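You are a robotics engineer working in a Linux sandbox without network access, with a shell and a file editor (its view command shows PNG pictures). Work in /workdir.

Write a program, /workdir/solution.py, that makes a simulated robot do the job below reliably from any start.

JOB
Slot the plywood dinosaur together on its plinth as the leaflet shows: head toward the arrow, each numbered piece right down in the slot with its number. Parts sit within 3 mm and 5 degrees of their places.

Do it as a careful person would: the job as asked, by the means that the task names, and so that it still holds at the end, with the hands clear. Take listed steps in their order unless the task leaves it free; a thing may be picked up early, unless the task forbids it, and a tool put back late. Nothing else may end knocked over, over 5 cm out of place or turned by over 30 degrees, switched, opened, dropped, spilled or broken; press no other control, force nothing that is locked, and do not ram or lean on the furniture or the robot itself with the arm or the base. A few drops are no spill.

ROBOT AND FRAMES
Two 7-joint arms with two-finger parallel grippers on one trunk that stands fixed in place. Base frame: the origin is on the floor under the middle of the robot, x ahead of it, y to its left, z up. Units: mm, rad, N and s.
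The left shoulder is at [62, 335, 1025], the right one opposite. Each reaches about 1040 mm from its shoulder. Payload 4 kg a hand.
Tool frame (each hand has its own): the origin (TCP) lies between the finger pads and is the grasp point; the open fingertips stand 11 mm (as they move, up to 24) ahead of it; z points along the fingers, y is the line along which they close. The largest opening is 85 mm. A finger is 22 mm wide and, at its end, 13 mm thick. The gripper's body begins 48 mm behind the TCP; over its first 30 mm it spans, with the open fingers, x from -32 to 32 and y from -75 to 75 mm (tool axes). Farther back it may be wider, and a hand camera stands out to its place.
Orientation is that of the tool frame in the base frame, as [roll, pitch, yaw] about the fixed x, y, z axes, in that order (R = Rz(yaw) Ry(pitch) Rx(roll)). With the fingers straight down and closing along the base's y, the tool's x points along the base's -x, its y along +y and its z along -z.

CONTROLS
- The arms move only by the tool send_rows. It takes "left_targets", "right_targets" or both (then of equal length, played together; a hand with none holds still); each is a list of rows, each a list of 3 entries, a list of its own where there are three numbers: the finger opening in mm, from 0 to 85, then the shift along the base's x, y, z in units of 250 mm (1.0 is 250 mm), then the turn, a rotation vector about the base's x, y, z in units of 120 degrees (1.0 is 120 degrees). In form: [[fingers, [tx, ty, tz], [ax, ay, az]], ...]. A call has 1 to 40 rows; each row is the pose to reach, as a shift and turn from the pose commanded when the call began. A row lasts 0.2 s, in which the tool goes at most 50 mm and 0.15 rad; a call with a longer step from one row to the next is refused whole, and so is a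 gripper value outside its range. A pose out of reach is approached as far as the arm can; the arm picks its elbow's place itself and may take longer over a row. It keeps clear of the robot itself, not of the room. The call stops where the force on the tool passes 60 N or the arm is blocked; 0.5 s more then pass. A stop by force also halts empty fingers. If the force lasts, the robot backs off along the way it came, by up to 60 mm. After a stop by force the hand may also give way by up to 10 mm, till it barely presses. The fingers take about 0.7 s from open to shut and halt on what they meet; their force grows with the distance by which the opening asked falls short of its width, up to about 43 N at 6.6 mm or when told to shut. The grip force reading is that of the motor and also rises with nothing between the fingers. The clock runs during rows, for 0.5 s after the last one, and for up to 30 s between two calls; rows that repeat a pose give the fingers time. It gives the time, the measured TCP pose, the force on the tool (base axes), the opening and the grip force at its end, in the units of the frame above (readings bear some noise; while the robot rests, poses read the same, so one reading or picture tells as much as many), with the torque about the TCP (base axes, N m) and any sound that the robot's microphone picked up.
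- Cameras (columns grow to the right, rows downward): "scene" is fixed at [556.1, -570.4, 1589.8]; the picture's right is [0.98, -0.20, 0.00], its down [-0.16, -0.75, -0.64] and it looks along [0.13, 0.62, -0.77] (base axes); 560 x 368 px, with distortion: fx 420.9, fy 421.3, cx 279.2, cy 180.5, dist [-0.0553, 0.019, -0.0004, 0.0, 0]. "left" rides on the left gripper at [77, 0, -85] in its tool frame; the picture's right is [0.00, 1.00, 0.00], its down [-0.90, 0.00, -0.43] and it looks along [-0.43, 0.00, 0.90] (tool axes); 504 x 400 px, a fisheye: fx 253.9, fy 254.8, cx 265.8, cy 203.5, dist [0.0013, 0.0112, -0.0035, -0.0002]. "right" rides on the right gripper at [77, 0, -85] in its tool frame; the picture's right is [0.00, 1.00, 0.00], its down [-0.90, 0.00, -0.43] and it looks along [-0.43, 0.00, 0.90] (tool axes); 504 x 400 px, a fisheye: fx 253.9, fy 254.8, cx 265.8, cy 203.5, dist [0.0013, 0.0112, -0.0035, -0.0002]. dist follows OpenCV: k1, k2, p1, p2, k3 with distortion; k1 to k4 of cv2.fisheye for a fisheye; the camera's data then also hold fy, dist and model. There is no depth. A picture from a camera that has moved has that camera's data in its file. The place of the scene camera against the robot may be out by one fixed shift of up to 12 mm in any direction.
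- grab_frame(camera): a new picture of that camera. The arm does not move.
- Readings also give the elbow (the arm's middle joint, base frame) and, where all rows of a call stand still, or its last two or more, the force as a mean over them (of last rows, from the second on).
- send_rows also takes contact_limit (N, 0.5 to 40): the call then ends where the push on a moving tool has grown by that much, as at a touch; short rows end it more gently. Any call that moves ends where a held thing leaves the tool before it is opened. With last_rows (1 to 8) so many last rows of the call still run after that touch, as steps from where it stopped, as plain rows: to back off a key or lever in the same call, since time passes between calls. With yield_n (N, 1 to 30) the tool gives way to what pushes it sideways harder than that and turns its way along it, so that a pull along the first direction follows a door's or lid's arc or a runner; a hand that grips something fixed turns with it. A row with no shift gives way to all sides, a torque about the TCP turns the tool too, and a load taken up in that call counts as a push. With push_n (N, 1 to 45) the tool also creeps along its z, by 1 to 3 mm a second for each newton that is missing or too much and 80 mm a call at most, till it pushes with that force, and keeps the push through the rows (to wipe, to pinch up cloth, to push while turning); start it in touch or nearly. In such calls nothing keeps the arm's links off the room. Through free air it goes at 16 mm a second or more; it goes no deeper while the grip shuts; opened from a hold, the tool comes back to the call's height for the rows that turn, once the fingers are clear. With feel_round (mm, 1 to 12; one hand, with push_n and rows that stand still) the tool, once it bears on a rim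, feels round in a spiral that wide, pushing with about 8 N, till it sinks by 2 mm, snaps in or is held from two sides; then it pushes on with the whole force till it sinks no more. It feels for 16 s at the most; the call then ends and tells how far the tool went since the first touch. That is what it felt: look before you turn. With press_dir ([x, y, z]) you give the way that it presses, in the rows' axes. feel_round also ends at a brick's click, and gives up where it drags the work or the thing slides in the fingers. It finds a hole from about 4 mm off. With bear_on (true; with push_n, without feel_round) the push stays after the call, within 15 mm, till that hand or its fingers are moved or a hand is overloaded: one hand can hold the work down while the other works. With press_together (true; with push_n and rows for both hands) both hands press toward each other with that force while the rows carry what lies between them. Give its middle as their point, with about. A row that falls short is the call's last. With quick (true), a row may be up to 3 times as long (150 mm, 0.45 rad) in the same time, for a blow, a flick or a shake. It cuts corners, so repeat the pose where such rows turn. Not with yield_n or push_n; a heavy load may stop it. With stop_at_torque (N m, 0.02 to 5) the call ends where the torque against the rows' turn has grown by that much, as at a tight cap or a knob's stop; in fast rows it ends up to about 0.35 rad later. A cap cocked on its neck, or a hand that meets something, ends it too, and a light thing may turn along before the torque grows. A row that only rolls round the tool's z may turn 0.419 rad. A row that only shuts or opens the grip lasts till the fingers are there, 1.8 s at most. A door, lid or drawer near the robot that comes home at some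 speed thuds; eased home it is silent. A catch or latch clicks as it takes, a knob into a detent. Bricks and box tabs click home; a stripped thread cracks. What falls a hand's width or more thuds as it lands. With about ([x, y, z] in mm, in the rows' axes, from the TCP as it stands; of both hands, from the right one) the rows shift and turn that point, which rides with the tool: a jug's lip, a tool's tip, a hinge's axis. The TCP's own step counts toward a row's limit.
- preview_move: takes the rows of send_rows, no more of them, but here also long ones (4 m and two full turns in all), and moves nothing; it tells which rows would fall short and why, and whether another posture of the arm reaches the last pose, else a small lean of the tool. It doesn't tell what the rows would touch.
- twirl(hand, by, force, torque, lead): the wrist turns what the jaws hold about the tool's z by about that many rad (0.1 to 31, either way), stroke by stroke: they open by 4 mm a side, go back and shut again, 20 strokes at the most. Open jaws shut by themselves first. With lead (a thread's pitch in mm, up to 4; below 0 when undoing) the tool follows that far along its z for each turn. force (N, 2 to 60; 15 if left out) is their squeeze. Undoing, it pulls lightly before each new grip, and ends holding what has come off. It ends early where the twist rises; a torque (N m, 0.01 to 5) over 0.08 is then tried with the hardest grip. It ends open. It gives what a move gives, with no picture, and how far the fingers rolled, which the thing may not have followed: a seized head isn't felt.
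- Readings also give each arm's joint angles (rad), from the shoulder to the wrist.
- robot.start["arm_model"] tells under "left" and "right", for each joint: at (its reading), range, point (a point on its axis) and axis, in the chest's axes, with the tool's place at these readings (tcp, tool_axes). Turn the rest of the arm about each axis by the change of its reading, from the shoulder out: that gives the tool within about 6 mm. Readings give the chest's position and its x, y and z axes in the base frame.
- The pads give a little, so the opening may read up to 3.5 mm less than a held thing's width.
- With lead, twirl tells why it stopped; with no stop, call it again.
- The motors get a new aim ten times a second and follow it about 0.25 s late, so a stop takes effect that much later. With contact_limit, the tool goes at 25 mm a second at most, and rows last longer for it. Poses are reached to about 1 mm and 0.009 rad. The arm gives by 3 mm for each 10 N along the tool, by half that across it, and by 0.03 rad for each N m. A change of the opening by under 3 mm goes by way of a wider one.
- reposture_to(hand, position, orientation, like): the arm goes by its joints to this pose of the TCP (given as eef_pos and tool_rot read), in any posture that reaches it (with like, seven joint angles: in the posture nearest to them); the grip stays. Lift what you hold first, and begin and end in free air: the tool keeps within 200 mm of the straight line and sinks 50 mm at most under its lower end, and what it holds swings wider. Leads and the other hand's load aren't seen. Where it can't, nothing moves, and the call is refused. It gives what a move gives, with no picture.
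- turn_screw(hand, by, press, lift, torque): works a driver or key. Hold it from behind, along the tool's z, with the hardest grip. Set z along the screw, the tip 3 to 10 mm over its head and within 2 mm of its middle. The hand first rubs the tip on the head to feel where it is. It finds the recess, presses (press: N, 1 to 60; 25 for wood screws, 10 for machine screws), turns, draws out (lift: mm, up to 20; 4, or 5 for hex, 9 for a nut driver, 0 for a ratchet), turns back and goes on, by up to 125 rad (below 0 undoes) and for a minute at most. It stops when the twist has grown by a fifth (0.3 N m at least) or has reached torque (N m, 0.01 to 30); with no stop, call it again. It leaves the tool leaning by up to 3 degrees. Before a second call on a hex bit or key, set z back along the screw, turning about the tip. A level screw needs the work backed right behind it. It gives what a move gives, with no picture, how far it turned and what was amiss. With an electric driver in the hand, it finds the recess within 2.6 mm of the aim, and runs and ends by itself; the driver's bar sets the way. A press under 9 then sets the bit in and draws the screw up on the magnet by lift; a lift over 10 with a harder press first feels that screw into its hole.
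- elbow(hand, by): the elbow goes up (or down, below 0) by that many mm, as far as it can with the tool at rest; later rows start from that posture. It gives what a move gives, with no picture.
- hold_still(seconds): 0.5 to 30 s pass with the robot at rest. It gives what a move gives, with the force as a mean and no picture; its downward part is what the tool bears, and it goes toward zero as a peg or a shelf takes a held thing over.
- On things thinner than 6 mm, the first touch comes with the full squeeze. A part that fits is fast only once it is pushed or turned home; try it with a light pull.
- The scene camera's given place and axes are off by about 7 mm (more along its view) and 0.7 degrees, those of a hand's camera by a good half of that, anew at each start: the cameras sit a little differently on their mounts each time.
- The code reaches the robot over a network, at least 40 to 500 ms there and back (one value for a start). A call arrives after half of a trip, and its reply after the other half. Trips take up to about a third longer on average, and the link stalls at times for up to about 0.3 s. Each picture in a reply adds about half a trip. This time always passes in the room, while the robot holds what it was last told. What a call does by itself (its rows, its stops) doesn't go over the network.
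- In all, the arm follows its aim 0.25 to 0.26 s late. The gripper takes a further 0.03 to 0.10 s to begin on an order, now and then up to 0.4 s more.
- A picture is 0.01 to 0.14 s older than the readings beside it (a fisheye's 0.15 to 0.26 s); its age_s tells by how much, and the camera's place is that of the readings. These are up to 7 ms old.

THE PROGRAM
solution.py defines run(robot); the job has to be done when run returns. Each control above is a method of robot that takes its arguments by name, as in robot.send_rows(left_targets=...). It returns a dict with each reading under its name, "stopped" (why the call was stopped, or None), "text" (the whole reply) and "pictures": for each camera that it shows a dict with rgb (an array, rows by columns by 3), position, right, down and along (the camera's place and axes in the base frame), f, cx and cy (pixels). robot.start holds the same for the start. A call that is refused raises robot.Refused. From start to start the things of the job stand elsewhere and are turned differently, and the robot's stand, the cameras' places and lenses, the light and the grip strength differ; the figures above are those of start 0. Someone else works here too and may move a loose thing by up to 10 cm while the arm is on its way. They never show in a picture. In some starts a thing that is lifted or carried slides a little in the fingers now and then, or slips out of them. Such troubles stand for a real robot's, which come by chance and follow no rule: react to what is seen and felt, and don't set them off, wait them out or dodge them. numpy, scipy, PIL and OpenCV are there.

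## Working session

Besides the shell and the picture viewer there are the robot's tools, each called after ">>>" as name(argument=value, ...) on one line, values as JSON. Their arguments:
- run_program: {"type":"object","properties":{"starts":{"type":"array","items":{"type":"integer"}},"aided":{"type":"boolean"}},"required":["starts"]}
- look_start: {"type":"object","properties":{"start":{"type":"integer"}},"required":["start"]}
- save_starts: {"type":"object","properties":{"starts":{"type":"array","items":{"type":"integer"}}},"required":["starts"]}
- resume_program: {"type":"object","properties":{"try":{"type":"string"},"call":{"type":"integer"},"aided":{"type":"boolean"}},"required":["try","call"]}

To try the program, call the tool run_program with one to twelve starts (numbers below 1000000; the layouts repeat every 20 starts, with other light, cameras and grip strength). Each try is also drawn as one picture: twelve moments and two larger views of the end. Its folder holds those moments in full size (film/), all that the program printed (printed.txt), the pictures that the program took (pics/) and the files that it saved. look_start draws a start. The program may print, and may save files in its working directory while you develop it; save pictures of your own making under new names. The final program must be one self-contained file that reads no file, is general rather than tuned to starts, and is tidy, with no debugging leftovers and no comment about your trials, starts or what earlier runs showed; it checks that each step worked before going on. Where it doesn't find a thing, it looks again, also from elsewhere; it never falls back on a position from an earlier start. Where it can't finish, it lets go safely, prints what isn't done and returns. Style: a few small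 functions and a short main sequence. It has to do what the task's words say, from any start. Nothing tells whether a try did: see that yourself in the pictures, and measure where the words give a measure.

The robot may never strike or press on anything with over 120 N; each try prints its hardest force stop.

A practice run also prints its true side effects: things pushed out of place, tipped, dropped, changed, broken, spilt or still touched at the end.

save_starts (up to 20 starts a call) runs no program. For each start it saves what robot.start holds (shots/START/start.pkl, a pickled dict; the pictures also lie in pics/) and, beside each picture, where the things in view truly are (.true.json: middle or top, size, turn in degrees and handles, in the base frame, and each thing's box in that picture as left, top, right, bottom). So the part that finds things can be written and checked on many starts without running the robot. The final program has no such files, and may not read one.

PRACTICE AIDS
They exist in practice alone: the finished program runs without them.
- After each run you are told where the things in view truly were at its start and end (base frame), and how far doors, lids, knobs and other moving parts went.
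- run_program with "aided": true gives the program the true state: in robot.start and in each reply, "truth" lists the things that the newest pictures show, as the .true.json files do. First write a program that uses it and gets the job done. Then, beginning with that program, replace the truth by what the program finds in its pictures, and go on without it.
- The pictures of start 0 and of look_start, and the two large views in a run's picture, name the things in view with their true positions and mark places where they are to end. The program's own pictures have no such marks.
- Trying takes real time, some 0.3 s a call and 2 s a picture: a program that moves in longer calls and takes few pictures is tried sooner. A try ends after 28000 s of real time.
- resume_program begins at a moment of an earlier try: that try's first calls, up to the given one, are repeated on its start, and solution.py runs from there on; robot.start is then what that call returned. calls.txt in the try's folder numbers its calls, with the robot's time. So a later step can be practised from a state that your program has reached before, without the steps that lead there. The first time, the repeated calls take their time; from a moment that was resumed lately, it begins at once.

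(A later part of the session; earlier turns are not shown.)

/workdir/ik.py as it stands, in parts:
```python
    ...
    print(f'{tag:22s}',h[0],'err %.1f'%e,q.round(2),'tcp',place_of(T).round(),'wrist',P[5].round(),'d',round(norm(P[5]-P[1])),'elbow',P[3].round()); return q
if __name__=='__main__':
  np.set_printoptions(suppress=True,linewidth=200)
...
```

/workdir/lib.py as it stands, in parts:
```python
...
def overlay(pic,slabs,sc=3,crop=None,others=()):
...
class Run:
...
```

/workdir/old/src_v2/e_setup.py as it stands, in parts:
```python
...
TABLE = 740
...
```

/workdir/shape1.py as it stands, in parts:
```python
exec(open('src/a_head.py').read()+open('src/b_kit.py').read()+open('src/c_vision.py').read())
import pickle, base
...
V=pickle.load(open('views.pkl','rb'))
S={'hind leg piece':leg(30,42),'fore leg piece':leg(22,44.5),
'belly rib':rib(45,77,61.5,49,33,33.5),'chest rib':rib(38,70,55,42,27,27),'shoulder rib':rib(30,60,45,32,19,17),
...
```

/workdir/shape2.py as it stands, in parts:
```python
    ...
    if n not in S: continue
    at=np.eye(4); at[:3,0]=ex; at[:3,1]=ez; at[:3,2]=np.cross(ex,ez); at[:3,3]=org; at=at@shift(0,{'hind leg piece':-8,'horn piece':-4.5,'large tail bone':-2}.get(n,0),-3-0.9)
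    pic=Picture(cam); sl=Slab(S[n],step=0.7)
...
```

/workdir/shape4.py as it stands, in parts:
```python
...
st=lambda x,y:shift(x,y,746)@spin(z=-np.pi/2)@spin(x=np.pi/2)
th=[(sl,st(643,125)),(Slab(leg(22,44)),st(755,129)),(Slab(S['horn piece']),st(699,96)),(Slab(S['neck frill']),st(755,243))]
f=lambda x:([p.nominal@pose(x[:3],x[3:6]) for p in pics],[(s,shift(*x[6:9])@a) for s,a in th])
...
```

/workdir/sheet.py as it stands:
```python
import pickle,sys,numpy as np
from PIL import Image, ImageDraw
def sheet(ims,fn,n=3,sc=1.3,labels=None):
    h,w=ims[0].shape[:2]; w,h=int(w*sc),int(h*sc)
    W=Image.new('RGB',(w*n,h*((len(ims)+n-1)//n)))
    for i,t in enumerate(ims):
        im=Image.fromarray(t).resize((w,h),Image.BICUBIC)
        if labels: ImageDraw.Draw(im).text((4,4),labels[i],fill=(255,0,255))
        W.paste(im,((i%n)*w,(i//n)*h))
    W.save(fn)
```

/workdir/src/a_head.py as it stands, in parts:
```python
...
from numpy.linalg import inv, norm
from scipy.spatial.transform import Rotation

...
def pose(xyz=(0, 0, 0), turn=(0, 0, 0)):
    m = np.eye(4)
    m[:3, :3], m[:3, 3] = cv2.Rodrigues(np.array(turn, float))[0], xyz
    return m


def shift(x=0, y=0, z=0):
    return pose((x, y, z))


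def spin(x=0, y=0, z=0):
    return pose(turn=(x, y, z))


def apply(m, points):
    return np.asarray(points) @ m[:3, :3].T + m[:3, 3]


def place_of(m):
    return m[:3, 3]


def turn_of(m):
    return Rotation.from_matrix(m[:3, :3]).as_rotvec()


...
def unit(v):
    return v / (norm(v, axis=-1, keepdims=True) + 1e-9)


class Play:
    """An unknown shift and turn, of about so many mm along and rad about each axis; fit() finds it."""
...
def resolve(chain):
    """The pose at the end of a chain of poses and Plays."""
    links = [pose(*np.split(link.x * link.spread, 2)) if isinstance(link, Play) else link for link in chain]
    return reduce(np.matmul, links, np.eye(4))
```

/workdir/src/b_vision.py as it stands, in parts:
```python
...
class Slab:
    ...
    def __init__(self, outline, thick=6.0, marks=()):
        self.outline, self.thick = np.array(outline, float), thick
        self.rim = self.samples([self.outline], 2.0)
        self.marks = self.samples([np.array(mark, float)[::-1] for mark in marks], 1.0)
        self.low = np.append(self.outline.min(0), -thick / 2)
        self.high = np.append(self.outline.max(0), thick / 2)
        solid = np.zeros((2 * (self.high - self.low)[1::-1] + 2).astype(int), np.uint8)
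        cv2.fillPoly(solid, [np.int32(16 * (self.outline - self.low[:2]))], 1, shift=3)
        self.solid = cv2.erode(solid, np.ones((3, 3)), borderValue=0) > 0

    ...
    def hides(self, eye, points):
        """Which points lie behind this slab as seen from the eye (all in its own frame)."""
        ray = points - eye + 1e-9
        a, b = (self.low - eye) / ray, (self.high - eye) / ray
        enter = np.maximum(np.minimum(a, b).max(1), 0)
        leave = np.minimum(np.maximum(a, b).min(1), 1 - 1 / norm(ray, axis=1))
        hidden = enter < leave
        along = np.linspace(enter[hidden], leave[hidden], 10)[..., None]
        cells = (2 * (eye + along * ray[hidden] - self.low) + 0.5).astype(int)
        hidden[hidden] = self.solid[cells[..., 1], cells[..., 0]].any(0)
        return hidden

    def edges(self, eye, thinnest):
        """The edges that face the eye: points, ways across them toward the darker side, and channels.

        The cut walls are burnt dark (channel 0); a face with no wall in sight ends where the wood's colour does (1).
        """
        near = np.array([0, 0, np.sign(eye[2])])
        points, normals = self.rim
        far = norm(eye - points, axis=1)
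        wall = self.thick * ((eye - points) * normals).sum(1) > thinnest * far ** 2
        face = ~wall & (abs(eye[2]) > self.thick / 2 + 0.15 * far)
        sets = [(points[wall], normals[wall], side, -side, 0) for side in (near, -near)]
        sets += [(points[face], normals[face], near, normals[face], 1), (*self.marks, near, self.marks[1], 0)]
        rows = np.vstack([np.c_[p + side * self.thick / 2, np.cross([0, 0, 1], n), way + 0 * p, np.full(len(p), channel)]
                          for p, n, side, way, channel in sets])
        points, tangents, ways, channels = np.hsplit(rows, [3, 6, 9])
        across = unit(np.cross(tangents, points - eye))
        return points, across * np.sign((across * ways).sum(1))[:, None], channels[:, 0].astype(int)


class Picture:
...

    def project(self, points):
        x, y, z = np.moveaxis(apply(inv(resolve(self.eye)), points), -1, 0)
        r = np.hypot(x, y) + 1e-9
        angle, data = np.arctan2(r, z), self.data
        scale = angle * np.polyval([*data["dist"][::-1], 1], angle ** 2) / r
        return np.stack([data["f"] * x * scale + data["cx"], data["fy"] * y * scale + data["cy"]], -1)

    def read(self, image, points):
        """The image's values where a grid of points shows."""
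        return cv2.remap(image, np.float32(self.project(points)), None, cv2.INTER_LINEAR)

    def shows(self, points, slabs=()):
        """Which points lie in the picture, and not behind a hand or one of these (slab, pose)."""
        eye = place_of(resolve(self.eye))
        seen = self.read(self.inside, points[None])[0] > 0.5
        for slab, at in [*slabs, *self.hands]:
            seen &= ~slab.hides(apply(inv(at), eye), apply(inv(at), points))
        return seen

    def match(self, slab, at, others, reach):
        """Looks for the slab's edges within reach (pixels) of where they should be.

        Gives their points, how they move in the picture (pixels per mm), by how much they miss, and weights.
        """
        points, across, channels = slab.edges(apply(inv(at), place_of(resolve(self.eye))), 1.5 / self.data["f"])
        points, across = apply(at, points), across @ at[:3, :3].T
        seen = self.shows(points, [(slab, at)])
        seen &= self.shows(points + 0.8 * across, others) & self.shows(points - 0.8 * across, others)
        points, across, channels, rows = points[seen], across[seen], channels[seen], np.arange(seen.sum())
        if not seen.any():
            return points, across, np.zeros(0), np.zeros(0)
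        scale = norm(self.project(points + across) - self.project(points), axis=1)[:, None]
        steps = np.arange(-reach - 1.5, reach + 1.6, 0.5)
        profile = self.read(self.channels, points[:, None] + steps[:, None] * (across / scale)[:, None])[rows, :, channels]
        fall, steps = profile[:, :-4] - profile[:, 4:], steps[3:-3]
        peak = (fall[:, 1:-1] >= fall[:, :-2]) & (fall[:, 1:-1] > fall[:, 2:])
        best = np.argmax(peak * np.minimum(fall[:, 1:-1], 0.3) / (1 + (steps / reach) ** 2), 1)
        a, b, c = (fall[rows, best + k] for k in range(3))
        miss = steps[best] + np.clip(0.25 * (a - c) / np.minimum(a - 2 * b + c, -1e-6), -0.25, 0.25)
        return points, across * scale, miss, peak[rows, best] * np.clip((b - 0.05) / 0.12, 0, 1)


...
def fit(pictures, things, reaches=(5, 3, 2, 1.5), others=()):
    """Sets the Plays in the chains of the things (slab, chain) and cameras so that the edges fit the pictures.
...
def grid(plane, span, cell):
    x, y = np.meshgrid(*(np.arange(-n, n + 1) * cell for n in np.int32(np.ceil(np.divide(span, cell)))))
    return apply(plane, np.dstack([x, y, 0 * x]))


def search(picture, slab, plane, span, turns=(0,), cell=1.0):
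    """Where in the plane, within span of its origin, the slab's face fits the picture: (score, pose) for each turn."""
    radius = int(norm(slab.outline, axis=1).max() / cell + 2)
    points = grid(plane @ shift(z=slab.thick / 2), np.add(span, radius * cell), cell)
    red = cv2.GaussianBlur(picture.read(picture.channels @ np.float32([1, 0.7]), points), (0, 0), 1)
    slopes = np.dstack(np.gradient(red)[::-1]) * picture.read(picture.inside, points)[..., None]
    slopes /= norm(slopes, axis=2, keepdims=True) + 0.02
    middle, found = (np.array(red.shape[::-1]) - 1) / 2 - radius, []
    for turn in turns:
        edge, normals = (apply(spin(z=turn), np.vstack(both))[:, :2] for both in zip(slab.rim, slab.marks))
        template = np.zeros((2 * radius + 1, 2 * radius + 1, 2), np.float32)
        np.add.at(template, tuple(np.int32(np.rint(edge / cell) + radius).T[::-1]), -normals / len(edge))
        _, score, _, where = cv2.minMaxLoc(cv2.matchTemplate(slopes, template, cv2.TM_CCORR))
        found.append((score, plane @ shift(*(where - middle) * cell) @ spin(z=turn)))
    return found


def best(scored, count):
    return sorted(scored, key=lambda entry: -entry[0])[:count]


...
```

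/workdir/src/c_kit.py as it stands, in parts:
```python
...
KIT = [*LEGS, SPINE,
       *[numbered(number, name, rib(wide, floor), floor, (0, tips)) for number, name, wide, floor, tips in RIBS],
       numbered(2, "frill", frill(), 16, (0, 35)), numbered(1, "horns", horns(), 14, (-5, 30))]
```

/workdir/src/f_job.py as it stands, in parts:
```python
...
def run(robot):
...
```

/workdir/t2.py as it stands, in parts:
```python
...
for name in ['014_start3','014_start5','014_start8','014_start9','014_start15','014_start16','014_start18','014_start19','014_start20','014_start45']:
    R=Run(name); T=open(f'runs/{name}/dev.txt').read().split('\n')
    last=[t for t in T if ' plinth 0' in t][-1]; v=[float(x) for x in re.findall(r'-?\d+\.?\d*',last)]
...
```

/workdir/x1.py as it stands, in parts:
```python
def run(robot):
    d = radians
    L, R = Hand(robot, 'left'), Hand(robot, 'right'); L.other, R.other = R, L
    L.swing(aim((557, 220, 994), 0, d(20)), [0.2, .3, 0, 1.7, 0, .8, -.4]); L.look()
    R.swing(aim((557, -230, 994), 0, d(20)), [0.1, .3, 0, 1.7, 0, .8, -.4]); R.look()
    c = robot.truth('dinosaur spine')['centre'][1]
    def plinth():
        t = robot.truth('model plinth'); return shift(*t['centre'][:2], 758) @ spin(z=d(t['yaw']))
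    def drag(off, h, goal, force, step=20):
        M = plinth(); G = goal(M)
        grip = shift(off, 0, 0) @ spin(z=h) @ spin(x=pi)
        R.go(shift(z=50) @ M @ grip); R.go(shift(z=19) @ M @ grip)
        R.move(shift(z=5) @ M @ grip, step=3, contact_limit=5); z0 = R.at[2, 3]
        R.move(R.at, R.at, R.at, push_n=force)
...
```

View /workdir/v/a.png

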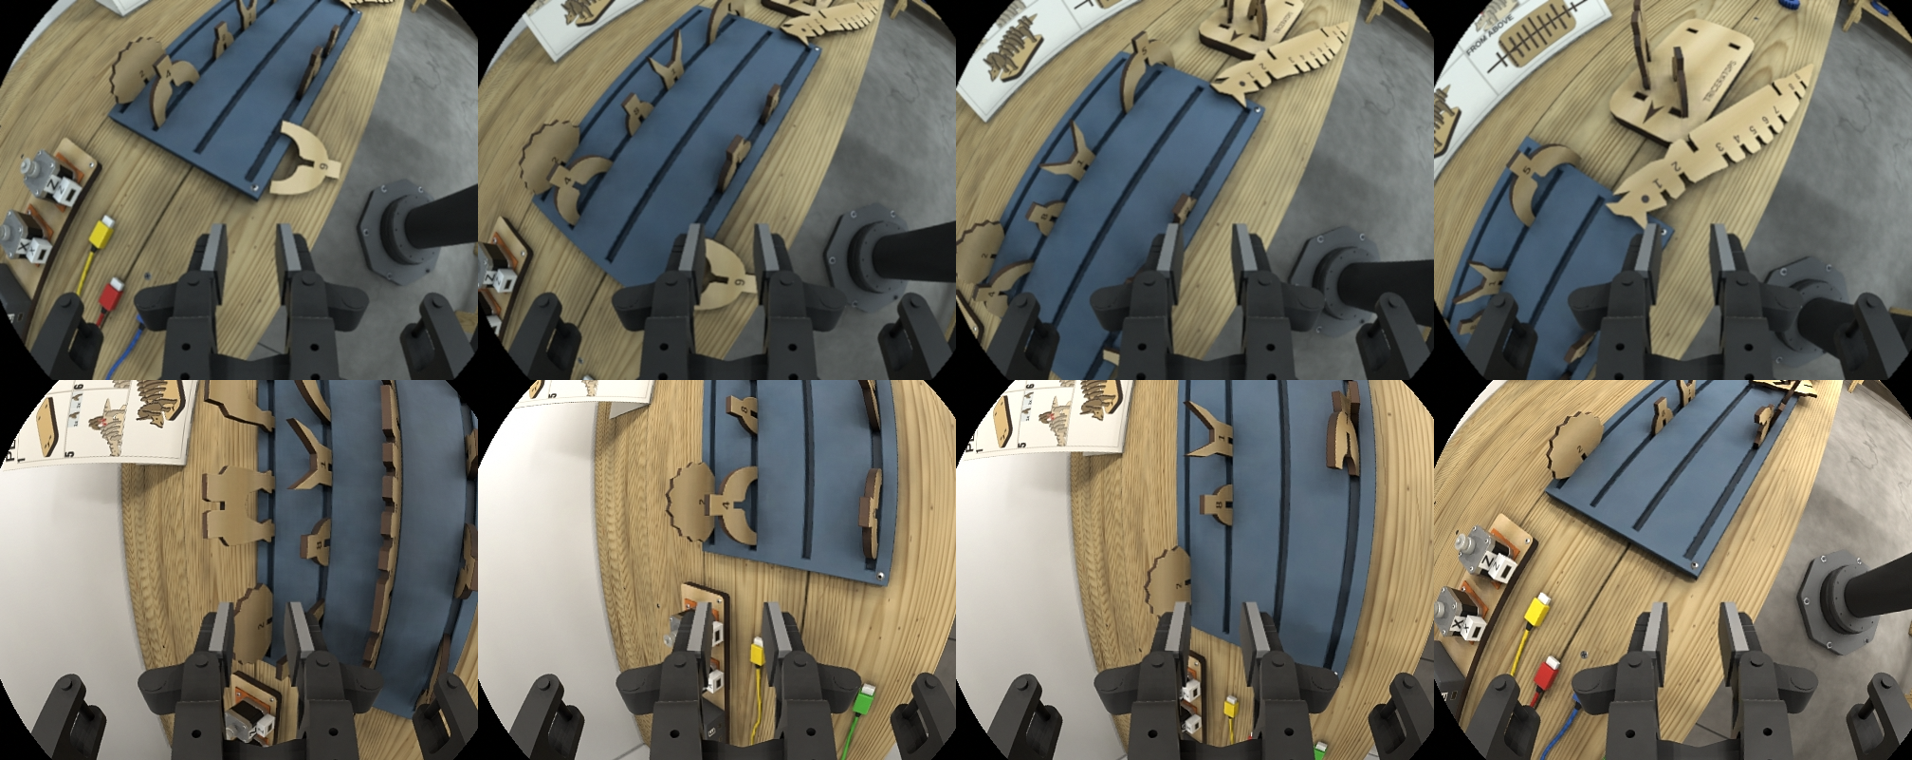

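```bash
cd /workdir && python - <<'E'
import glob,re,pickle,numpy as np
for f in sorted(glob.glob('runs/01[3-6]_*/dev.txt')):
    k=0;name=''
    for l in open(f):
        if 'picked' in l: k=0; name=l.split('picked')[1][:16]
        m=re.search(r'off \[(.*?)\] \[(.*?)\]',l)
        if m:
            v=np.array([float(x) for x in (m.group(1)+' '+m.group(2)).split()]); k+=1
            if np.linalg.norm(v[:3])>4.5 or abs(v[5])>4: print(f[5:-8],l.split()[0],name,'sight',k,v)
S,L=pickle.load(open('runs/013_start5/log.pkl','rb'))
for k in (313,314,315): print(k,[l for l in L[k][2]['text'].split('\n') if not re.match(r'(left|right|chest)',l)])
E
```

```text
013_start13 183  hind legs 6.0 [ sight 1 [-13.91 -16.86   0.14  -0.11   0.07 -10.21]
014_start16 163  hind legs 5.9 [ sight 1 [-0.47 -5.7   0.23 -0.09  0.09  0.29]
014_start16 232  shoulder rib (3 sight 1 [-4.400e-01 -1.684e+01 -1.300e-01 -1.000e-02  7.000e-02  2.000e-01]
014_start16 388  large tail bone sight 1 [-1.15 -5.53  0.2  -0.02 -0.04 -0.44]
014_start16 447  frill (2) 6.0 [ sight 1 [-2.28 -6.61  0.1  -0.05  0.   -1.93]
014_start18 320  belly rib (5) 5 sight 1 [-2.16 -7.2   0.07 -0.    0.14 -1.58]
014_start20 269  chest rib (4) 5 sight 1 [-0.52 -5.91 -0.03 -0.02 -0.1  -1.55]
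014_start20 333  flank rib (6) 6 sight 1 [-0.87 -6.79 -0.4  -0.01  0.12 -1.01]
014_start5 183  fore legs 5.8 [ sight 1 [ -1.29 -21.79   0.14  -0.07  -0.05  -0.81]
014_start5 475  frill (2) 6.0 [ sight 1 [ -1.83 -12.58   0.1   -0.08   0.05  -2.1 ]
016_start103 496  horns (1) 5.9 [ sight 2 [ 0.25  4.54  0.02 -0.01 -0.03 -0.66]
016_start106 279  chest rib (4) 6 sight 1 [-0.73 -7.12  0.08 -0.08  0.1  -0.6 ]
016_start106 368  loin rib (7) 6. sight 1 [-0.69 -8.09  0.01 -0.01  0.08 -0.06]
016_start110 317  belly rib (5) 6 sight 1 [-2.12 -4.11  0.21 -0.14 -0.01 -1.16]
016_start110 480  frill (2) 5.7 [ sight 1 [-3.18 -5.18 -0.02  0.13 -0.2  -2.18]
016_start111 233  chest rib (4) 6 sight 1 [ -2.82 -14.     0.1   -0.06   0.07  -1.27]
016_start111 438  horns (1) 6.0 [ sight 1 [-4.42 -1.92 -0.06  0.02 -0.02 -7.09]
016_start113 199  hind legs 6.1 [ sight 1 [ 0.66 -8.13  0.06 -0.02 -0.05  0.89]
016_start114 224  spine 5.9 [ 0.5 sight 1 [ 1.63 -4.87  0.04 -0.06 -0.19  2.19]
313 ['time_s: 620.2']
314 ['time_s: 621.1', 'stopped in row 1 (left hand): the held thing left the tool; the commanded pose is now the measured one']
315 ['time_s: 622.2']
```

```bash
cd /workdir && cp -r src old/src_v4 && python - <<'E'
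p='src/b_vision.py'; s=open(p).read()
a=s.index('def search('); b=s.index('def best(')
s=s[:a]+'''def search(picture, slab, plane, span, poses, cell=1.0, others=()):
    """Slides the slab from each pose along the plane, within span, to where its face fits the picture best.

    The poses are given in the plane's frame. Gives (score, pose) for each one whose face is turned to the camera.
    """
    eye, casts = apply(inv(plane), picture.place()), []
    for at in poses:
        facing = unit(eye - apply(at, slab.middle)) @ at[:3, 2]
        if abs(facing) > 0.3:
            casts.append((at, *slab.cast(at, eye, np.sign(facing))))
    radius = int(max([abs(edge).max() for _, edge, _, _ in casts], default=0) / cell + 2)
    points = grid(plane, np.add(span, radius * cell), cell)
    seen = cv2.erode(np.uint8(picture.shows(points.reshape(-1, 3), others).reshape(points.shape[:2])), np.ones((3, 3)))
    red = cv2.GaussianBlur(picture.read(picture.channels @ np.float32([1, 0.7]), points), (0, 0), 1)
    slopes = np.dstack(np.gradient(red)[::-1]) * seen[..., None]
    slopes /= norm(slopes, axis=2, keepdims=True) + 0.02
    middle, found = (np.array(red.shape[::-1]) - 1) / 2 - radius, []
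    for at, edge, normals, scale in casts:
        template = np.zeros((2 * radius + 1, 2 * radius + 1, 2), np.float32)
        np.add.at(template, tuple(np.int32(np.rint(edge / cell) + radius).T[::-1]), -normals / len(edge))
        _, score, _, where = cv2.minMaxLoc(cv2.matchTemplate(slopes, template, cv2.TM_CCORR))
        found.append((score, plane @ shift(*(where - middle) * cell / scale) @ at))
    return found


'''+s[b:]
s=s.replace('''        solid = np.zeros((2 * (self.high''','''        self.middle = (self.low + self.high) / 2
        solid = np.zeros((2 * (self.high''')
s=s.replace('''    def edges(self, eye, thinnest):''','''    def cast(self, at, eye, side):
        """The edges of one face as the eye casts them on the x-y plane: points, outward normals, and the scale."""
        points, normals = (np.vstack(both) for both in zip(self.rim, self.marks))
        rays = apply(at, points + [(0, 0, side * self.thick / 2)]) - eye
        scale = -eye[2] / rays[:, 2:]
        across = np.cross(np.cross([0, 0, side], normals) @ at[:3, :3].T, -rays) * np.sign(eye[2]) ** 2
        return (eye + scale * rays)[:, :2], unit(across[:, :2]), scale.mean()

    def edges(self, eye, thinnest):''').replace(" * np.sign(eye[2]) ** 2","")
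s=s.replace('''    def project(self, points):''','''    def place(self):
        return place_of(resolve(self.eye))

    def project(self, points):''')
s=s.replace("eye = place_of(resolve(self.eye))\n        seen = self.read(self.inside, points[None])[0] > 0.5","eye = self.place()\n        seen = self.read(self.inside, points[None])[0] > 0.5")
s=s.replace("slab.edges(apply(inv(at), place_of(resolve(self.eye))),","slab.edges(apply(inv(at), self.place()),")
open(p,'w').write(s)
E
grep -n "search(" src/*.py; grep -n "def shows" -A8 src/b_vision.py
```

```text
src/b_vision.py:166:def search(picture, slab, plane, span, poses, cell=1.0, others=()):
src/e_setup.py:26:            guesses = best(search(picture, PLINTH, plane, (200, 240), radians(np.arange(0, 360, 3)), 2), 6)
src/e_setup.py:151:                guesses[piece] += [(*search(picture, piece.slab, plane, (70, 6))[0], picture)]
src/f_job.py:58:    guesses = [at for _, at in best(search(side, piece.slab, expected, (35, 35), radians(np.arange(-45, 46, 3))), 3)]
94:    def shows(self, points, slabs=()):
95-        """Which points lie in the picture, and not behind a hand or one of these (slab, pose)."""
96-        eye = self.place()
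97-        seen = self.read(self.inside, points[None])[0] > 0.5
98-        for slab, at in [*slabs, *self.hands]:
99-            seen &= ~slab.hides(apply(inv(at), eye), apply(inv(at), points))
100-        return seen
101-
102-    def match(self, slab, at, others, reach):
```

```bash
cd /workdir && python - <<'E'
p='src/b_vision.py'; s=open(p).read()
s=s.replace("np.minimum(a, b).max(1), 0)","np.minimum(a, b).max(-1), 0)").replace("np.maximum(a, b).min(1), 1 - 1 / norm(ray, axis=1))","np.maximum(a, b).min(-1), 1 - 1 / norm(ray, axis=-1))")
s=s.replace("seen = self.read(self.inside, points[None])[0] > 0.5","seen = self.read(self.inside, np.array(points, ndmin=3)).reshape(points.shape[:-1]) > 0.5")
s=s.replace("picture.shows(points.reshape(-1, 3), others).reshape(points.shape[:2])","picture.shows(points, others)")
s=s.replace('''def best(scored, count):''','''def headings(first, last):
    return [spin(z=radians(angle)) for angle in range(first, last + 1, 3)]


def best(scored, count):''')
open(p,'w').write(s)
p='src/e_setup.py'; s=open(p).read()
s=s.replace("radians(np.arange(0, 360, 3)), 2), 6)","headings(0, 357), 2), 6)")
s=s.replace("guesses[piece] += [(*search(picture, piece.slab, plane, (70, 6))[0], picture)]","guesses[piece] += [(*found, picture) for found in search(picture, piece.slab, plane, (70, 6), [shift()])]")
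open(p,'w').write(s)
p='src/f_job.py'; s=open(p).read()
s=s.replace("radians(np.arange(-45, 46, 3))), 3)]","headings(-45, 45)), 3)]")
open(p,'w').write(s)
E
cat > t3.py <<'E'
from lib import *
import re,sys,time,json
NAMES={'fore leg piece':'fore legs','hind leg piece':'hind legs','dinosaur spine':'spine','horn piece':'horns','neck frill':'frill'}
def piece_of(n): return next((p for p in KIT if p.name.startswith(NAMES.get(n,n))),None)
def resting(slab, at):
    heights = apply(at, slab.outline @ np.eye(2, 3))[:, 2]
    return shift(z=3 - heights.min()) @ at if np.ptp(heights) < 100 else None
def tumble(picture, slab, point, others):
    found, size = [(0, shift(*point) @ shift(*-slab.middle))], norm(slab.high - slab.middle) ** 0.5
    for count, spread, span, cell, keep in LEVELS:
        entries = []
        for _, at in found:
            plane = shift(*apply(at, slab.middle)[:2], TABLE + 8)
            poses = [resting(slab, spin(*spread * turn) @ spin(*turn_of(at)) @ shift(*-slab.middle)) for turn in Rotation.random(count, 0).as_rotvec()]
            entries += best(search(picture, slab, plane, (span, span), [p for p in poses if p is not None], cell * size, others), keep)
        found = entries
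    return found
LEVELS=[(6000, 1, 65, 0.5, 8), (200, 0.1, 12, 0.25, 1)]
if __name__=='__main__':
  for name in sys.argv[1:]:
    R=Run(name); T=open(f'runs/{name}/dev.txt').read().split('\n')
    l=[t for t in T if 'LENS' in t][0]; lensL,lensR,rackat,modelat=[np.array(x) for x in eval('['+l.split('LENS')[1].strip().replace(']] [[',']],[[')+']')]
    l=[t for t in T if 'SPOTS' in t][0]; n0=int(l.split()[0]); spots={k:np.array(v) for k,v in eval(l.split('SPOTS')[1]).items()}
    dropped=[re.sub(r' [\d.]+$','',t.split('DROP')[1].strip().split(' ',1)[1]) for t in T if 'DROP' in t]
    others=[(p.slab,spots[p.name]) for p in KIT if p.name in spots and p.name not in dropped]
    idx=[i for i in R.pics if i>=n0 and 'scene' not in R.L[i][2]['pictures']]
    truth={piece_of(t['name']).name:t for i in idx for t in R.L[i][2]['truth'] if piece_of(t['name'])}
    ims=[]
    for pn in dropped:
        if pn not in truth: continue
        p=next(p for p in KIT if p.name==pn); t=truth[pn]; c=np.array(t['centre'])
        P=[R.pic(i,lensL if 'left' in R.L[i][2]['pictures'] else lensR) for i in idx]
        P=sorted(P,key=lambda q:norm(q.project(c)-(266,170)))[:2]
        for pic in P:
            t0=time.time(); f=tumble(pic,p.slab,c+(35,-30,0),others); t1=time.time()-t0
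            mid=shift(*p.slab.middle)
            res=[]
            for s,at in f:
                ch=[at@mid,Play(5,0.1),inv(mid)]; sh=fit([pic],[(p.slab,ch)],(6,4,3,2,1.5),others)[0]; res.append((sh,s,resolve(ch)))
            sh,s,at=best(res,1)[0]
            print(name,pn,'true',c,t['tilt'],'err',apply(at,p.slab.middle)-c,'tilt %.0f'%np.degrees(np.arccos(at[2,1])),'share %.2f score %.2f'%(sh,s),'t %.1f %.1f'%(t1,time.time()-t0),np.array([r[0] for r in res]))
            ims.append(overlay(pic,[(p.slab,at)],2))
    sheet(ims,'v/a.png',4,0.47)
E
python t3.py 017_start7
```

```text
Still running in the background as job /tmp/bash_jobs.1000/379ea6325b1a (pid 4577).
```

View /workdir/v/a.png

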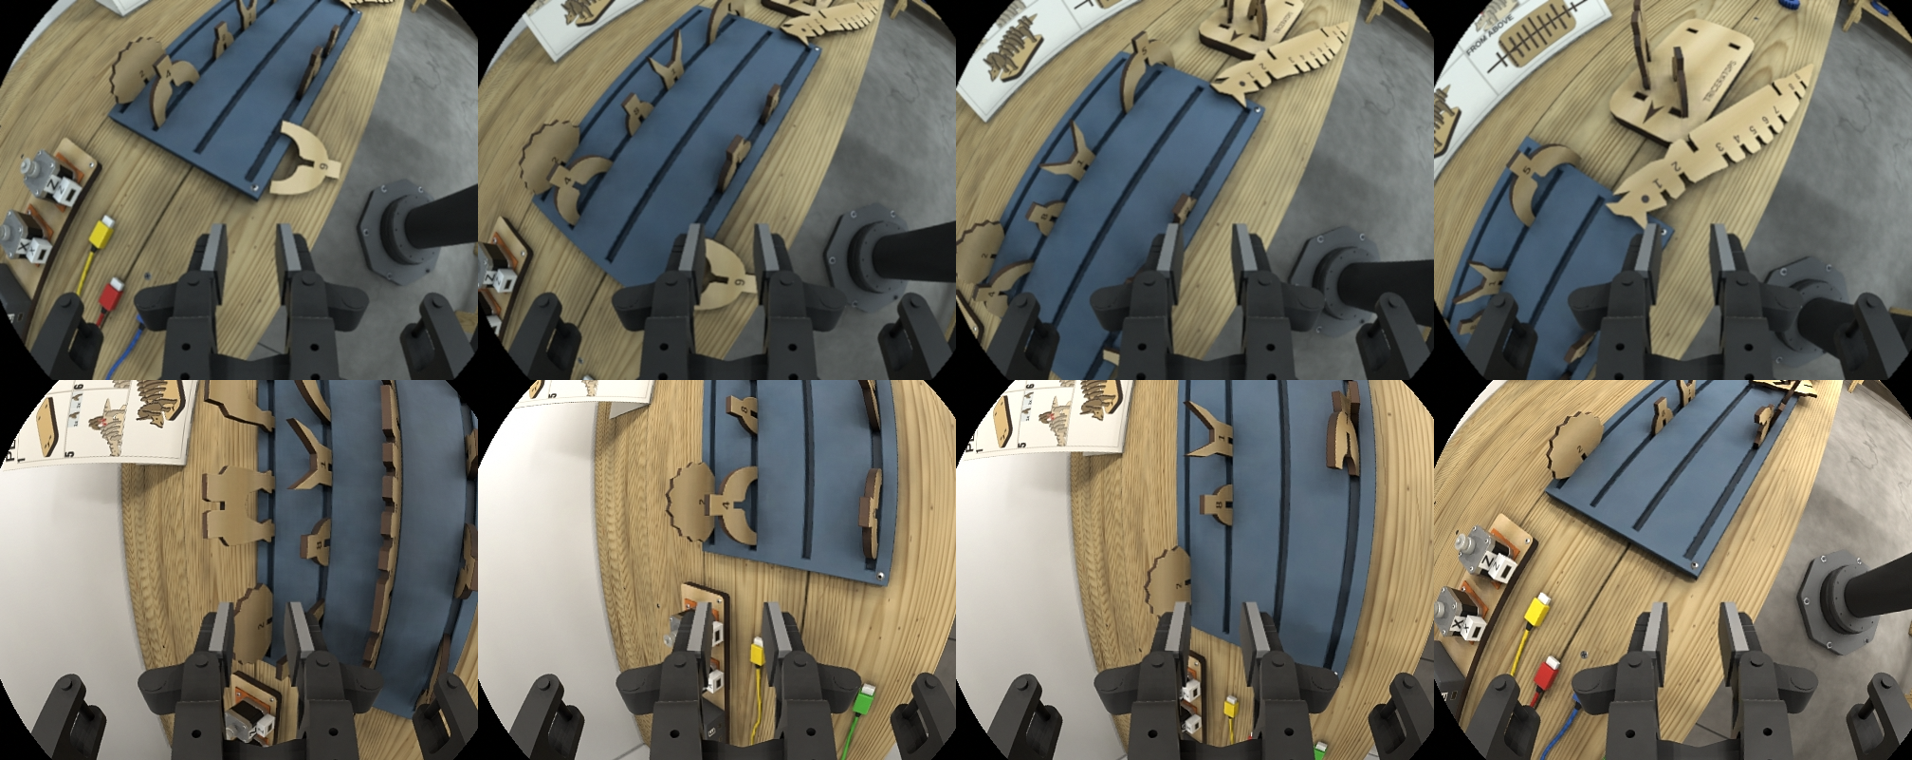

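```bash
cd /workdir && cat /tmp/bash_jobs.1000/379ea6325b1a/stdout; kill -- -$(cat /tmp/bash_jobs.1000/379ea6325b1a/pid); cat > t4.py <<'E'
from t3 import *
import cProfile,pstats
R=Run('017_start7'); pic=R.pic(R.pics[-17],np.eye(4))
LEVELS[:]=[(600, 1, 65, 0.5, 2), (100, 0.1, 12, 0.25, 1)]
cProfile.run('tumble(pic,KIT[6].slab,(560,290,750),[])','/tmp/p')
pstats.Stats('/tmp/p').sort_stats('tottime').print_stats(6)
E
timeout 200 python t4.py | tail -14; nproc; uptime
```

```text
         255524 function calls (255514 primitive calls) in 4.331 seconds

   Ordered by: internal time
   List reduced from 167 to 6 due to restriction <6>

   ncalls  tottime  percall  cumtime  percall filename:lineno(function)
      626    3.717    0.006    3.717    0.006 {matchTemplate}
        3    0.079    0.026    4.071    1.357 <string>:248(search)
     3831    0.074    0.000    0.074    0.000 {Rodrigues}
     8371    0.036    0.000    0.036    0.000 {method 'reduce' of 'numpy.ufunc' objects}
      800    0.029    0.000    0.103    0.000 <string>:41(turn_of)
     3831    0.028    0.000    0.135    0.000 <string>:19(pose)


2
 13:07:32 up  3:35,  0 users,  load average: 1.06, 0.95, 0.89
```

```bash
cd /workdir && python - <<'E'
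p='src/b_vision.py'; s=open(p).read()
a=s.index('    middle, found = (np.array(red'); b=s.index('def headings(')
s=s[:a]+'''    steps, found = np.array(red.shape[::-1]) // 2 - radius, []
    for at, edge, normals, scale in casts:
        cells = np.int32(np.rint(edge / cell)) + radius
        template = np.zeros((*np.ptp(cells, axis=0)[::-1] + 1, 2), np.float32)
        np.add.at(template, tuple((cells - cells.min(0)).T[::-1]), -normals / len(edge))
        (left, top), (right, bottom) = cells.min(0), cells.max(0) + 2 * steps + 1
        _, score, _, where = cv2.minMaxLoc(cv2.matchTemplate(slopes[top:bottom, left:right], template, cv2.TM_CCORR))
        found.append((score, plane @ shift(*(where - steps) * cell / scale) @ at))
    return found


'''+s[b:]
open(p,'w').write(s)
E
timeout 200 python t4.py | tail -14 | head -9; timeout 500 python t3.py 017_start7
```

```text
         264288 function calls (264278 primitive calls) in 3.098 seconds

   Ordered by: internal time
   List reduced from 167 to 6 due to restriction <6>

   ncalls  tottime  percall  cumtime  percall filename:lineno(function)
      626    2.383    0.004    2.383    0.004 {matchTemplate}
        3    0.098    0.033    2.797    0.932 <string>:248(search)
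     3831    0.080    0.000    0.080    0.000 {Rodrigues}
017_start7 fore legs true [ 684. -131.  801.] 0 err [ 27.54 -10.05 -16.7 ] tilt 82 share 0.19 score 0.39 t 27.4 27.9 [0.14 0.14 0.11 0.13 0.14 0.13 0.19 0.17]
017_start7 fore legs true [ 684. -131.  801.] 0 err [ 4.53 -7.3  -0.03] tilt 9 share 0.26 score 0.54 t 26.8 27.1 [0.26 0.18 0.14 0.12 0.14 0.19 0.17 0.13]
017_start7 hind legs true [-262. 1150.   42.] 159 err [-22.75 -87.75 758.78] tilt 17 share 0.00 score 0.00 t 108.3 108.5 [0. 0. 0. 0. 0. 0. 0. 0.]
017_start7 hind legs true [-262. 1150.   42.] 159 err [-22.73 -87.73 758.78] tilt 17 share 0.00 score 0.00 t 79.1 79.2 [0. 0. 0. 0. 0. 0. 0. 0.]
017_start7 spine true [ 559. -126.  752.] 103 err [-0.29 -0.43  1.47] tilt 105 share 0.40 score 0.60 t 14.2 14.5 [0.4  0.4  0.4  0.27 0.26 0.14 0.2  0.1 ]
017_start7 spine true [ 559. -126.  752.] 103 err [-26.52  -3.75   9.36] tilt 63 share 0.26 score 0.40 t 12.6 12.9 [0.19 0.23 0.13 0.21 0.07 0.24 0.26 0.16]
017_start7 shoulder rib (3) true [ 636. -120.  788.] 0 err [ 78.22 -16.94   3.2 ] tilt 54 share 0.24 score 0.54 t 18.9 19.2 [0.13 0.13 0.24 0.14 0.13 0.16 0.13 0.23]
017_start7 shoulder rib (3) true [ 636. -120.  788.] 0 err [ 74.84  -1.38 -16.23] tilt 107 share 0.25 score 0.52 t 20.6 20.8 [0.25 0.25 0.12 0.15 0.21 0.16 0.15 0.25]
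017_start7 chest rib (4) true [699. 297. 781.] 0 err [-0.6  -0.19  2.09] tilt 0 share 0.80 score 0.74 t 18.1 18.3 [0.8  0.8  0.8  0.28 0.28 0.79 0.27 0.27]
017_start7 chest rib (4) true [699. 297. 781.] 0 err [ -8.38 -16.84  -1.33] tilt 129 share 0.23 score 0.52 t 20.6 20.8 [0.23 0.23 0.23 0.22 0.18 0.2  0.21 0.23]
017_start7 belly rib (5) true [698.  28. 782.] 4 err [-0.02 -1.01  1.94] tilt 4 share 0.76 score 0.59 t 19.6 19.8 [0.3  0.75 0.76 0.3  0.3  0.31 0.27 0.75]
017_start7 belly rib (5) true [698.  28. 782.] 4 err [-10.9   -7.36   3.01] tilt 101 share 0.25 score 0.52 t 29.5 29.8 [0.25 0.25 0.13 0.07 0.06 0.16 0.22 0.23]
017_start7 flank rib (6) true [546. 295. 750.] 99 err [-1.03 -0.11  4.81] tilt 97 share 0.46 score 0.88 t 23.6 24.0 [0.45 0.46 0.45 0.44 0.45 0.44 0.44 0.45]
017_start7 flank rib (6) true [546. 295. 750.] 99 err [0.39 2.3  5.27] tilt 101 share 0.41 score 0.87 t 24.3 24.6 [0.34 0.4  0.4  0.4  0.33 0.41 0.41 0.41]
```

View /workdir/v/a.png

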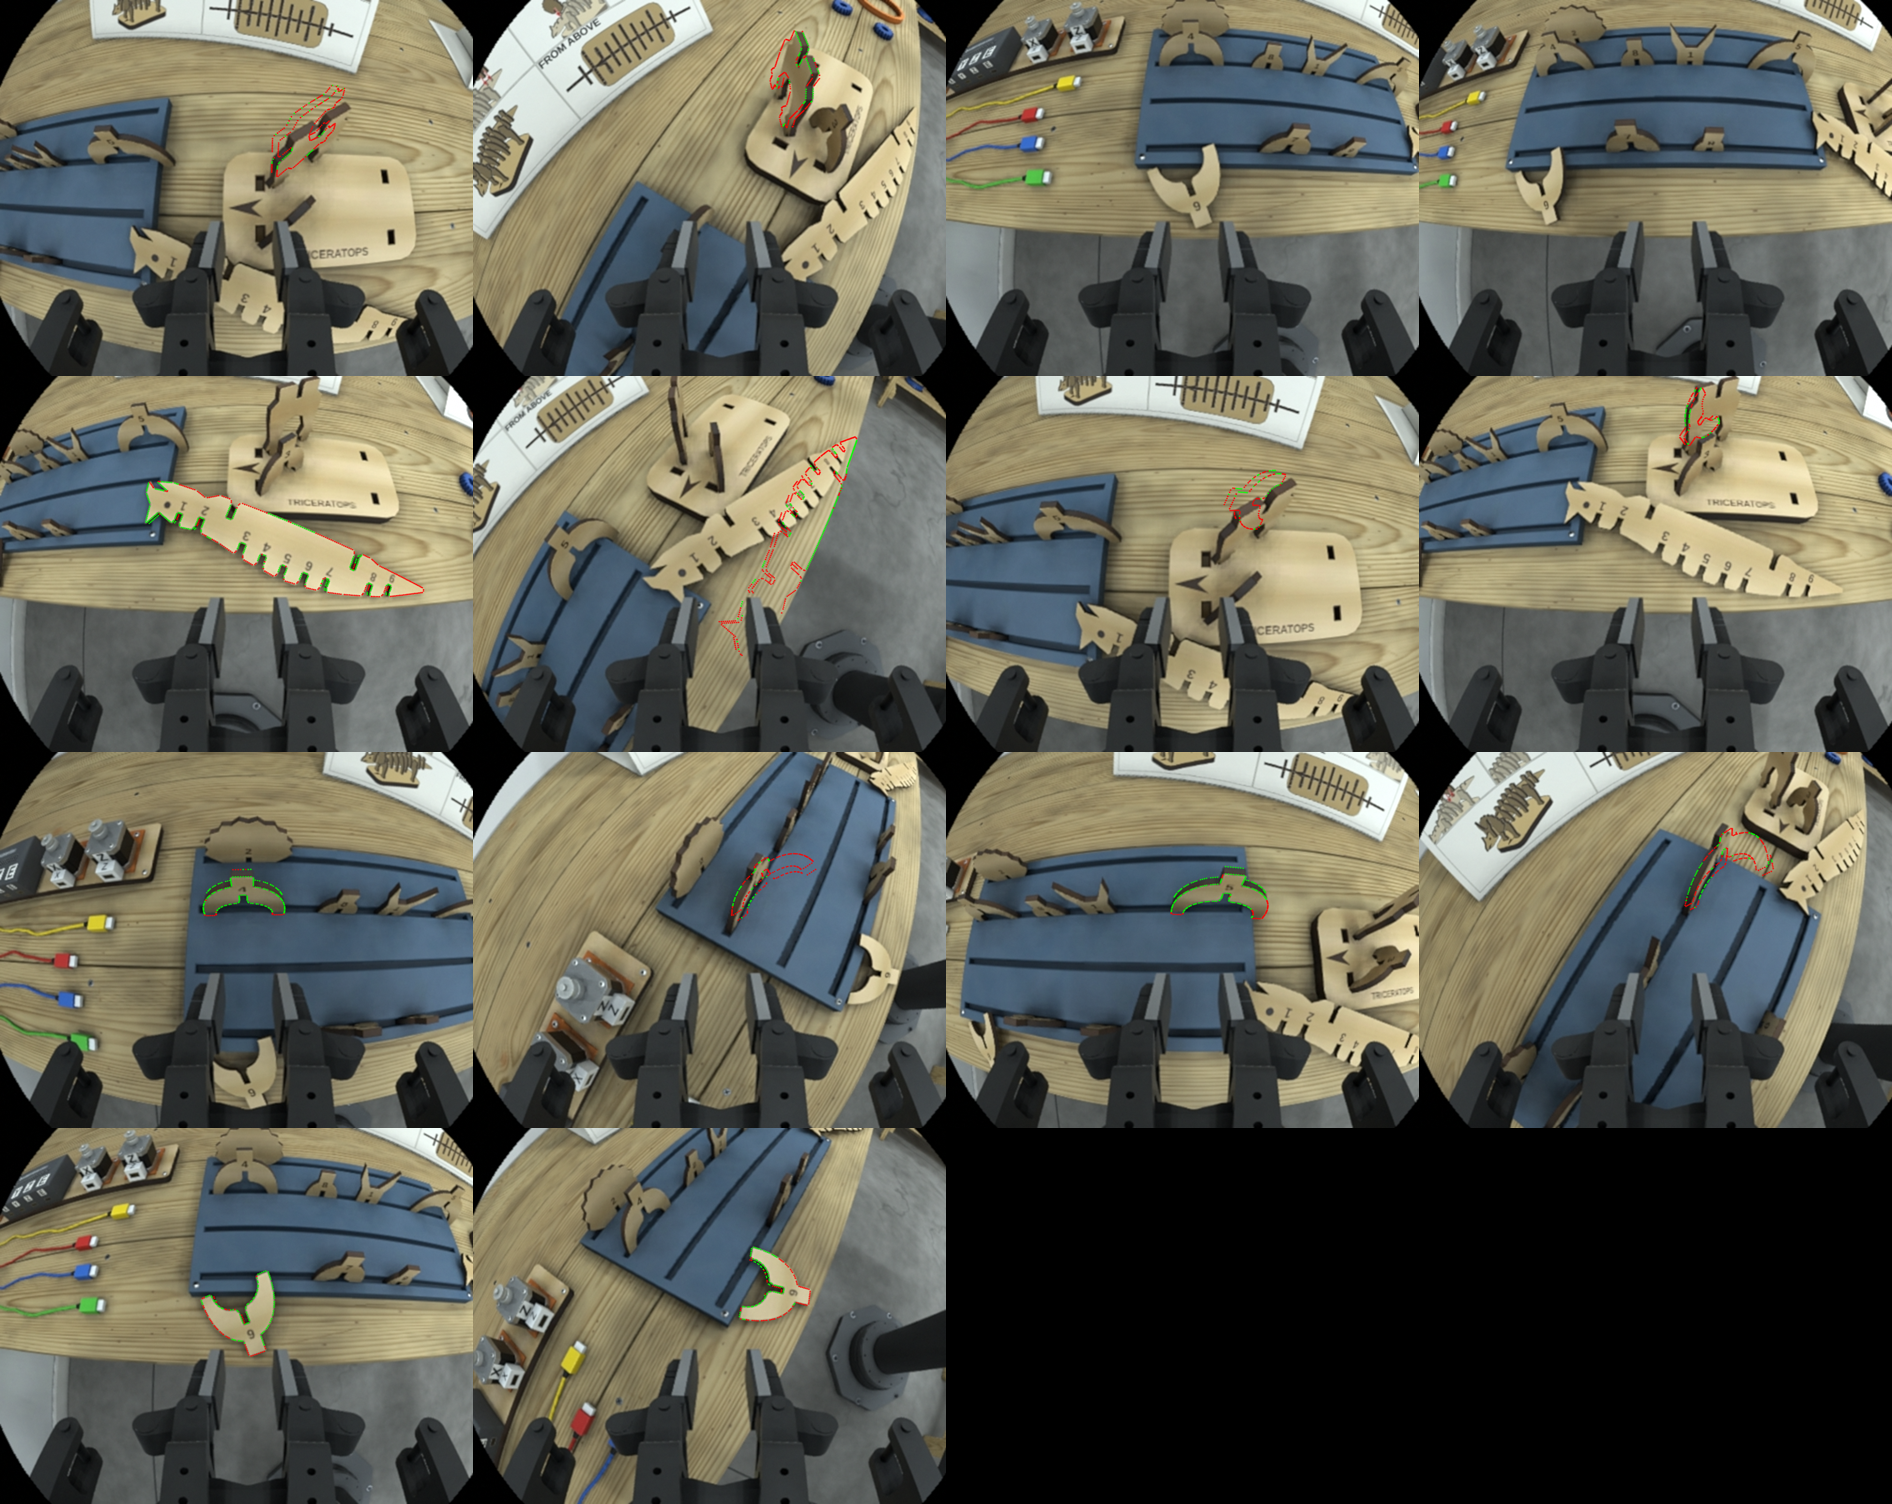

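```bash
cd /workdir && python - <<'E'
p='src/b_vision.py'; s=open(p).read()
a=s.index('    red = cv2.GaussianBlur(picture.read(picture.channels @'); b=s.index('def headings(')
s=s[:a]+'''    down, right = np.gradient(cv2.GaussianBlur(picture.read(picture.channels @ np.float32([1, 0.7]), points), (0, 0), 1))
    slopes = seen * (right + 1j * down) / (np.hypot(right, down) + 0.02)
    spectrum = fft2(slopes, [next_fast_len(size) for size in slopes.shape])
    steps, found = np.array(slopes.shape[::-1]) // 2 - radius, []
    for at, edge, normals, scale in casts:
        template = np.zeros_like(spectrum)
        np.add.at(template, tuple(np.int32(np.rint(edge / cell) + radius).T[::-1]), normals @ [-1, -1j] / len(edge))
        scores = ifft2(spectrum * fft2(template).conj()).real
        _, score, _, where = cv2.minMaxLoc(scores[:2 * steps[1] + 1, :2 * steps[0] + 1])
        found.append((score, plane @ shift(*(where - steps) * cell / scale) @ at))
    return found


'''+s[b:]
open(p,'w').write(s)
p='src/a_head.py'; s=open(p).read()
s=s.replace("from scipy.spatial","from scipy.fft import fft2, ifft2, next_fast_len\nfrom scipy.spatial"); open(p,'w').write(s)
E
sed -i "s/if pn not in truth: continue/if pn not in truth or truth[pn]['centre'][2]<700: continue/" t3.py
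timeout 200 python t4.py | tail -14 | head -11; timeout 500 python t3.py 017_start7
```

```text
         304463 function calls (304437 primitive calls) in 0.981 seconds

   Ordered by: internal time
   List reduced from 198 to 6 due to restriction <6>

   ncalls  tottime  percall  cumtime  percall filename:lineno(function)
     3831    0.113    0.000    0.113    0.000 {Rodrigues}
     1255    0.092    0.000    0.092    0.000 {built-in method scipy.fft._pocketfft.pypocketfft.c2c}
      626    0.073    0.000    0.073    0.000 {minMaxLoc}
        3    0.073    0.024    0.577    0.192 <string>:249(search)
     8368    0.047    0.000    0.047    0.000 {method 'reduce' of 'numpy.ufunc' objects}
017_start7 fore legs true [ 684. -131.  801.] 0 err [ 27.54 -10.05 -16.7 ] tilt 82 share 0.19 score 0.39 t 7.4 7.8 [0.14 0.14 0.11 0.13 0.14 0.13 0.19 0.17]
017_start7 fore legs true [ 684. -131.  801.] 0 err [ 4.53 -7.3  -0.03] tilt 9 share 0.26 score 0.54 t 7.9 8.2 [0.26 0.18 0.14 0.12 0.14 0.19 0.17 0.13]
017_start7 spine true [ 559. -126.  752.] 103 err [-0.29 -0.43  1.47] tilt 105 share 0.40 score 0.60 t 6.2 6.5 [0.4  0.4  0.4  0.27 0.26 0.14 0.2  0.1 ]
017_start7 spine true [ 559. -126.  752.] 103 err [-26.52  -3.75   9.36] tilt 63 share 0.26 score 0.40 t 8.5 9.1 [0.19 0.23 0.13 0.21 0.07 0.24 0.26 0.16]
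017_start7 shoulder rib (3) true [ 636. -120.  788.] 0 err [ 78.22 -16.94   3.2 ] tilt 54 share 0.24 score 0.54 t 5.0 5.4 [0.13 0.13 0.24 0.14 0.13 0.16 0.13 0.23]
017_start7 shoulder rib (3) true [ 636. -120.  788.] 0 err [ 74.84  -1.38 -16.23] tilt 107 share 0.25 score 0.52 t 5.2 5.6 [0.25 0.25 0.12 0.15 0.21 0.16 0.15 0.25]
017_start7 chest rib (4) true [699. 297. 781.] 0 err [-0.6  -0.19  2.09] tilt 0 share 0.80 score 0.74 t 5.2 5.4 [0.8  0.8  0.8  0.28 0.28 0.79 0.27 0.27]
017_start7 chest rib (4) true [699. 297. 781.] 0 err [ -8.38 -16.84  -1.33] tilt 129 share 0.23 score 0.52 t 6.5 6.9 [0.23 0.23 0.23 0.22 0.18 0.2  0.21 0.23]
017_start7 belly rib (5) true [698.  28. 782.] 4 err [-0.02 -1.01  1.94] tilt 4 share 0.76 score 0.59 t 4.5 4.8 [0.3  0.75 0.76 0.3  0.3  0.31 0.27 0.75]
017_start7 belly rib (5) true [698.  28. 782.] 4 err [-10.9   -7.36   3.01] tilt 101 share 0.25 score 0.52 t 5.9 6.1 [0.25 0.25 0.13 0.07 0.06 0.16 0.22 0.23]
017_start7 flank rib (6) true [546. 295. 750.] 99 err [-1.03 -0.11  4.81] tilt 97 share 0.46 score 0.88 t 5.8 6.1 [0.45 0.46 0.45 0.44 0.45 0.44 0.44 0.45]
017_start7 flank rib (6) true [546. 295. 750.] 99 err [0.39 2.3  5.27] tilt 101 share 0.41 score 0.87 t 4.9 5.2 [0.34 0.4  0.4  0.4  0.33 0.41 0.41 0.41]
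```

```bash
cd /workdir && cat > t5.py <<'E'
from lib import *
import re,glob
for f in sorted(glob.glob('runs/016_*'))+sorted(glob.glob('runs/014_start[3589]')):
    name=f[5:]; R=Run(name); T=open(f+'/dev.txt').read().split('\n')
    nums=lambda t:[float(x) for x in re.findall(r'-?\d+\.?\d*',t)]
    cal=[t for t in T if 'calibrate' in t][1]; v=nums(cal); lens=pose(v[5:8],np.array(v[8:11])/1000); n=int(v[0])
    rk=nums([t for t in T if ' rack ' in t][1]); 
    i=[i for i in R.pics if i>n][0]; pic=R.pic(i,lens)
    out=[]
    for y in (-100,120,300):
        g=grid(shift(500,y+100,740),(20,20),.25); prof=pic.read(pic.channels[...,1],g).mean(0); d=np.gradient(cv2.GaussianBlur(prof[None],(0,0),2)[0]); out.append(g[0,d.argmax(),0])
    print(name,'rack',rk[1:3],rk[-1],'edge',np.array(out))
E
python t5.py
```

```text
016_start103 rack [672.89, 125.5] 0.01 edge [507.75 506.5  506.  ]
016_start104 rack [673.0, 75.0] 0.0 edge [506.75 506.   506.  ]
016_start106 rack [672.0, 124.0] 0.0 edge [506.5 505.5 506. ]
016_start107 rack [673.0, 173.0] 0.0 edge [507.75 507.   507.5 ]
016_start108 rack [672.0, 225.0] 0.0 edge [507.5  506.   505.25]
016_start109 rack [672.0, 224.0] 0.0 edge [506.5  505.5  505.25]
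016_start110 rack [671.0, 123.0] 0.0 edge [505.   504.75 504.75]
016_start111 rack [671.0, 123.0] 0.0 edge [505. 506. 506.]
016_start113 rack [671.63, 124.11] -0.01 edge [505.25 506.5  508.  ]
016_start114 rack [672.0, 174.0] 0.0 edge [506.   505.75 506.  ]
016_start117 rack [671.0, 125.0] 0.0 edge [504.5 505.  506. ]
016_start120 rack [671.0, 173.0] 0.0 edge [504.   505.   506.75]
014_start3 rack [670.49, 122.83] -0.01 edge [503.75 506.25 508.5 ]
014_start5 rack [672.0, 123.0] 0.0 edge [506.25 506.75 507.25]
014_start8 rack [671.0, 224.0] 0.0 edge [505.5  506.   506.25]
014_start9 rack [671.0, 223.0] 0.0 edge [505.75 506.75 507.  ]
```

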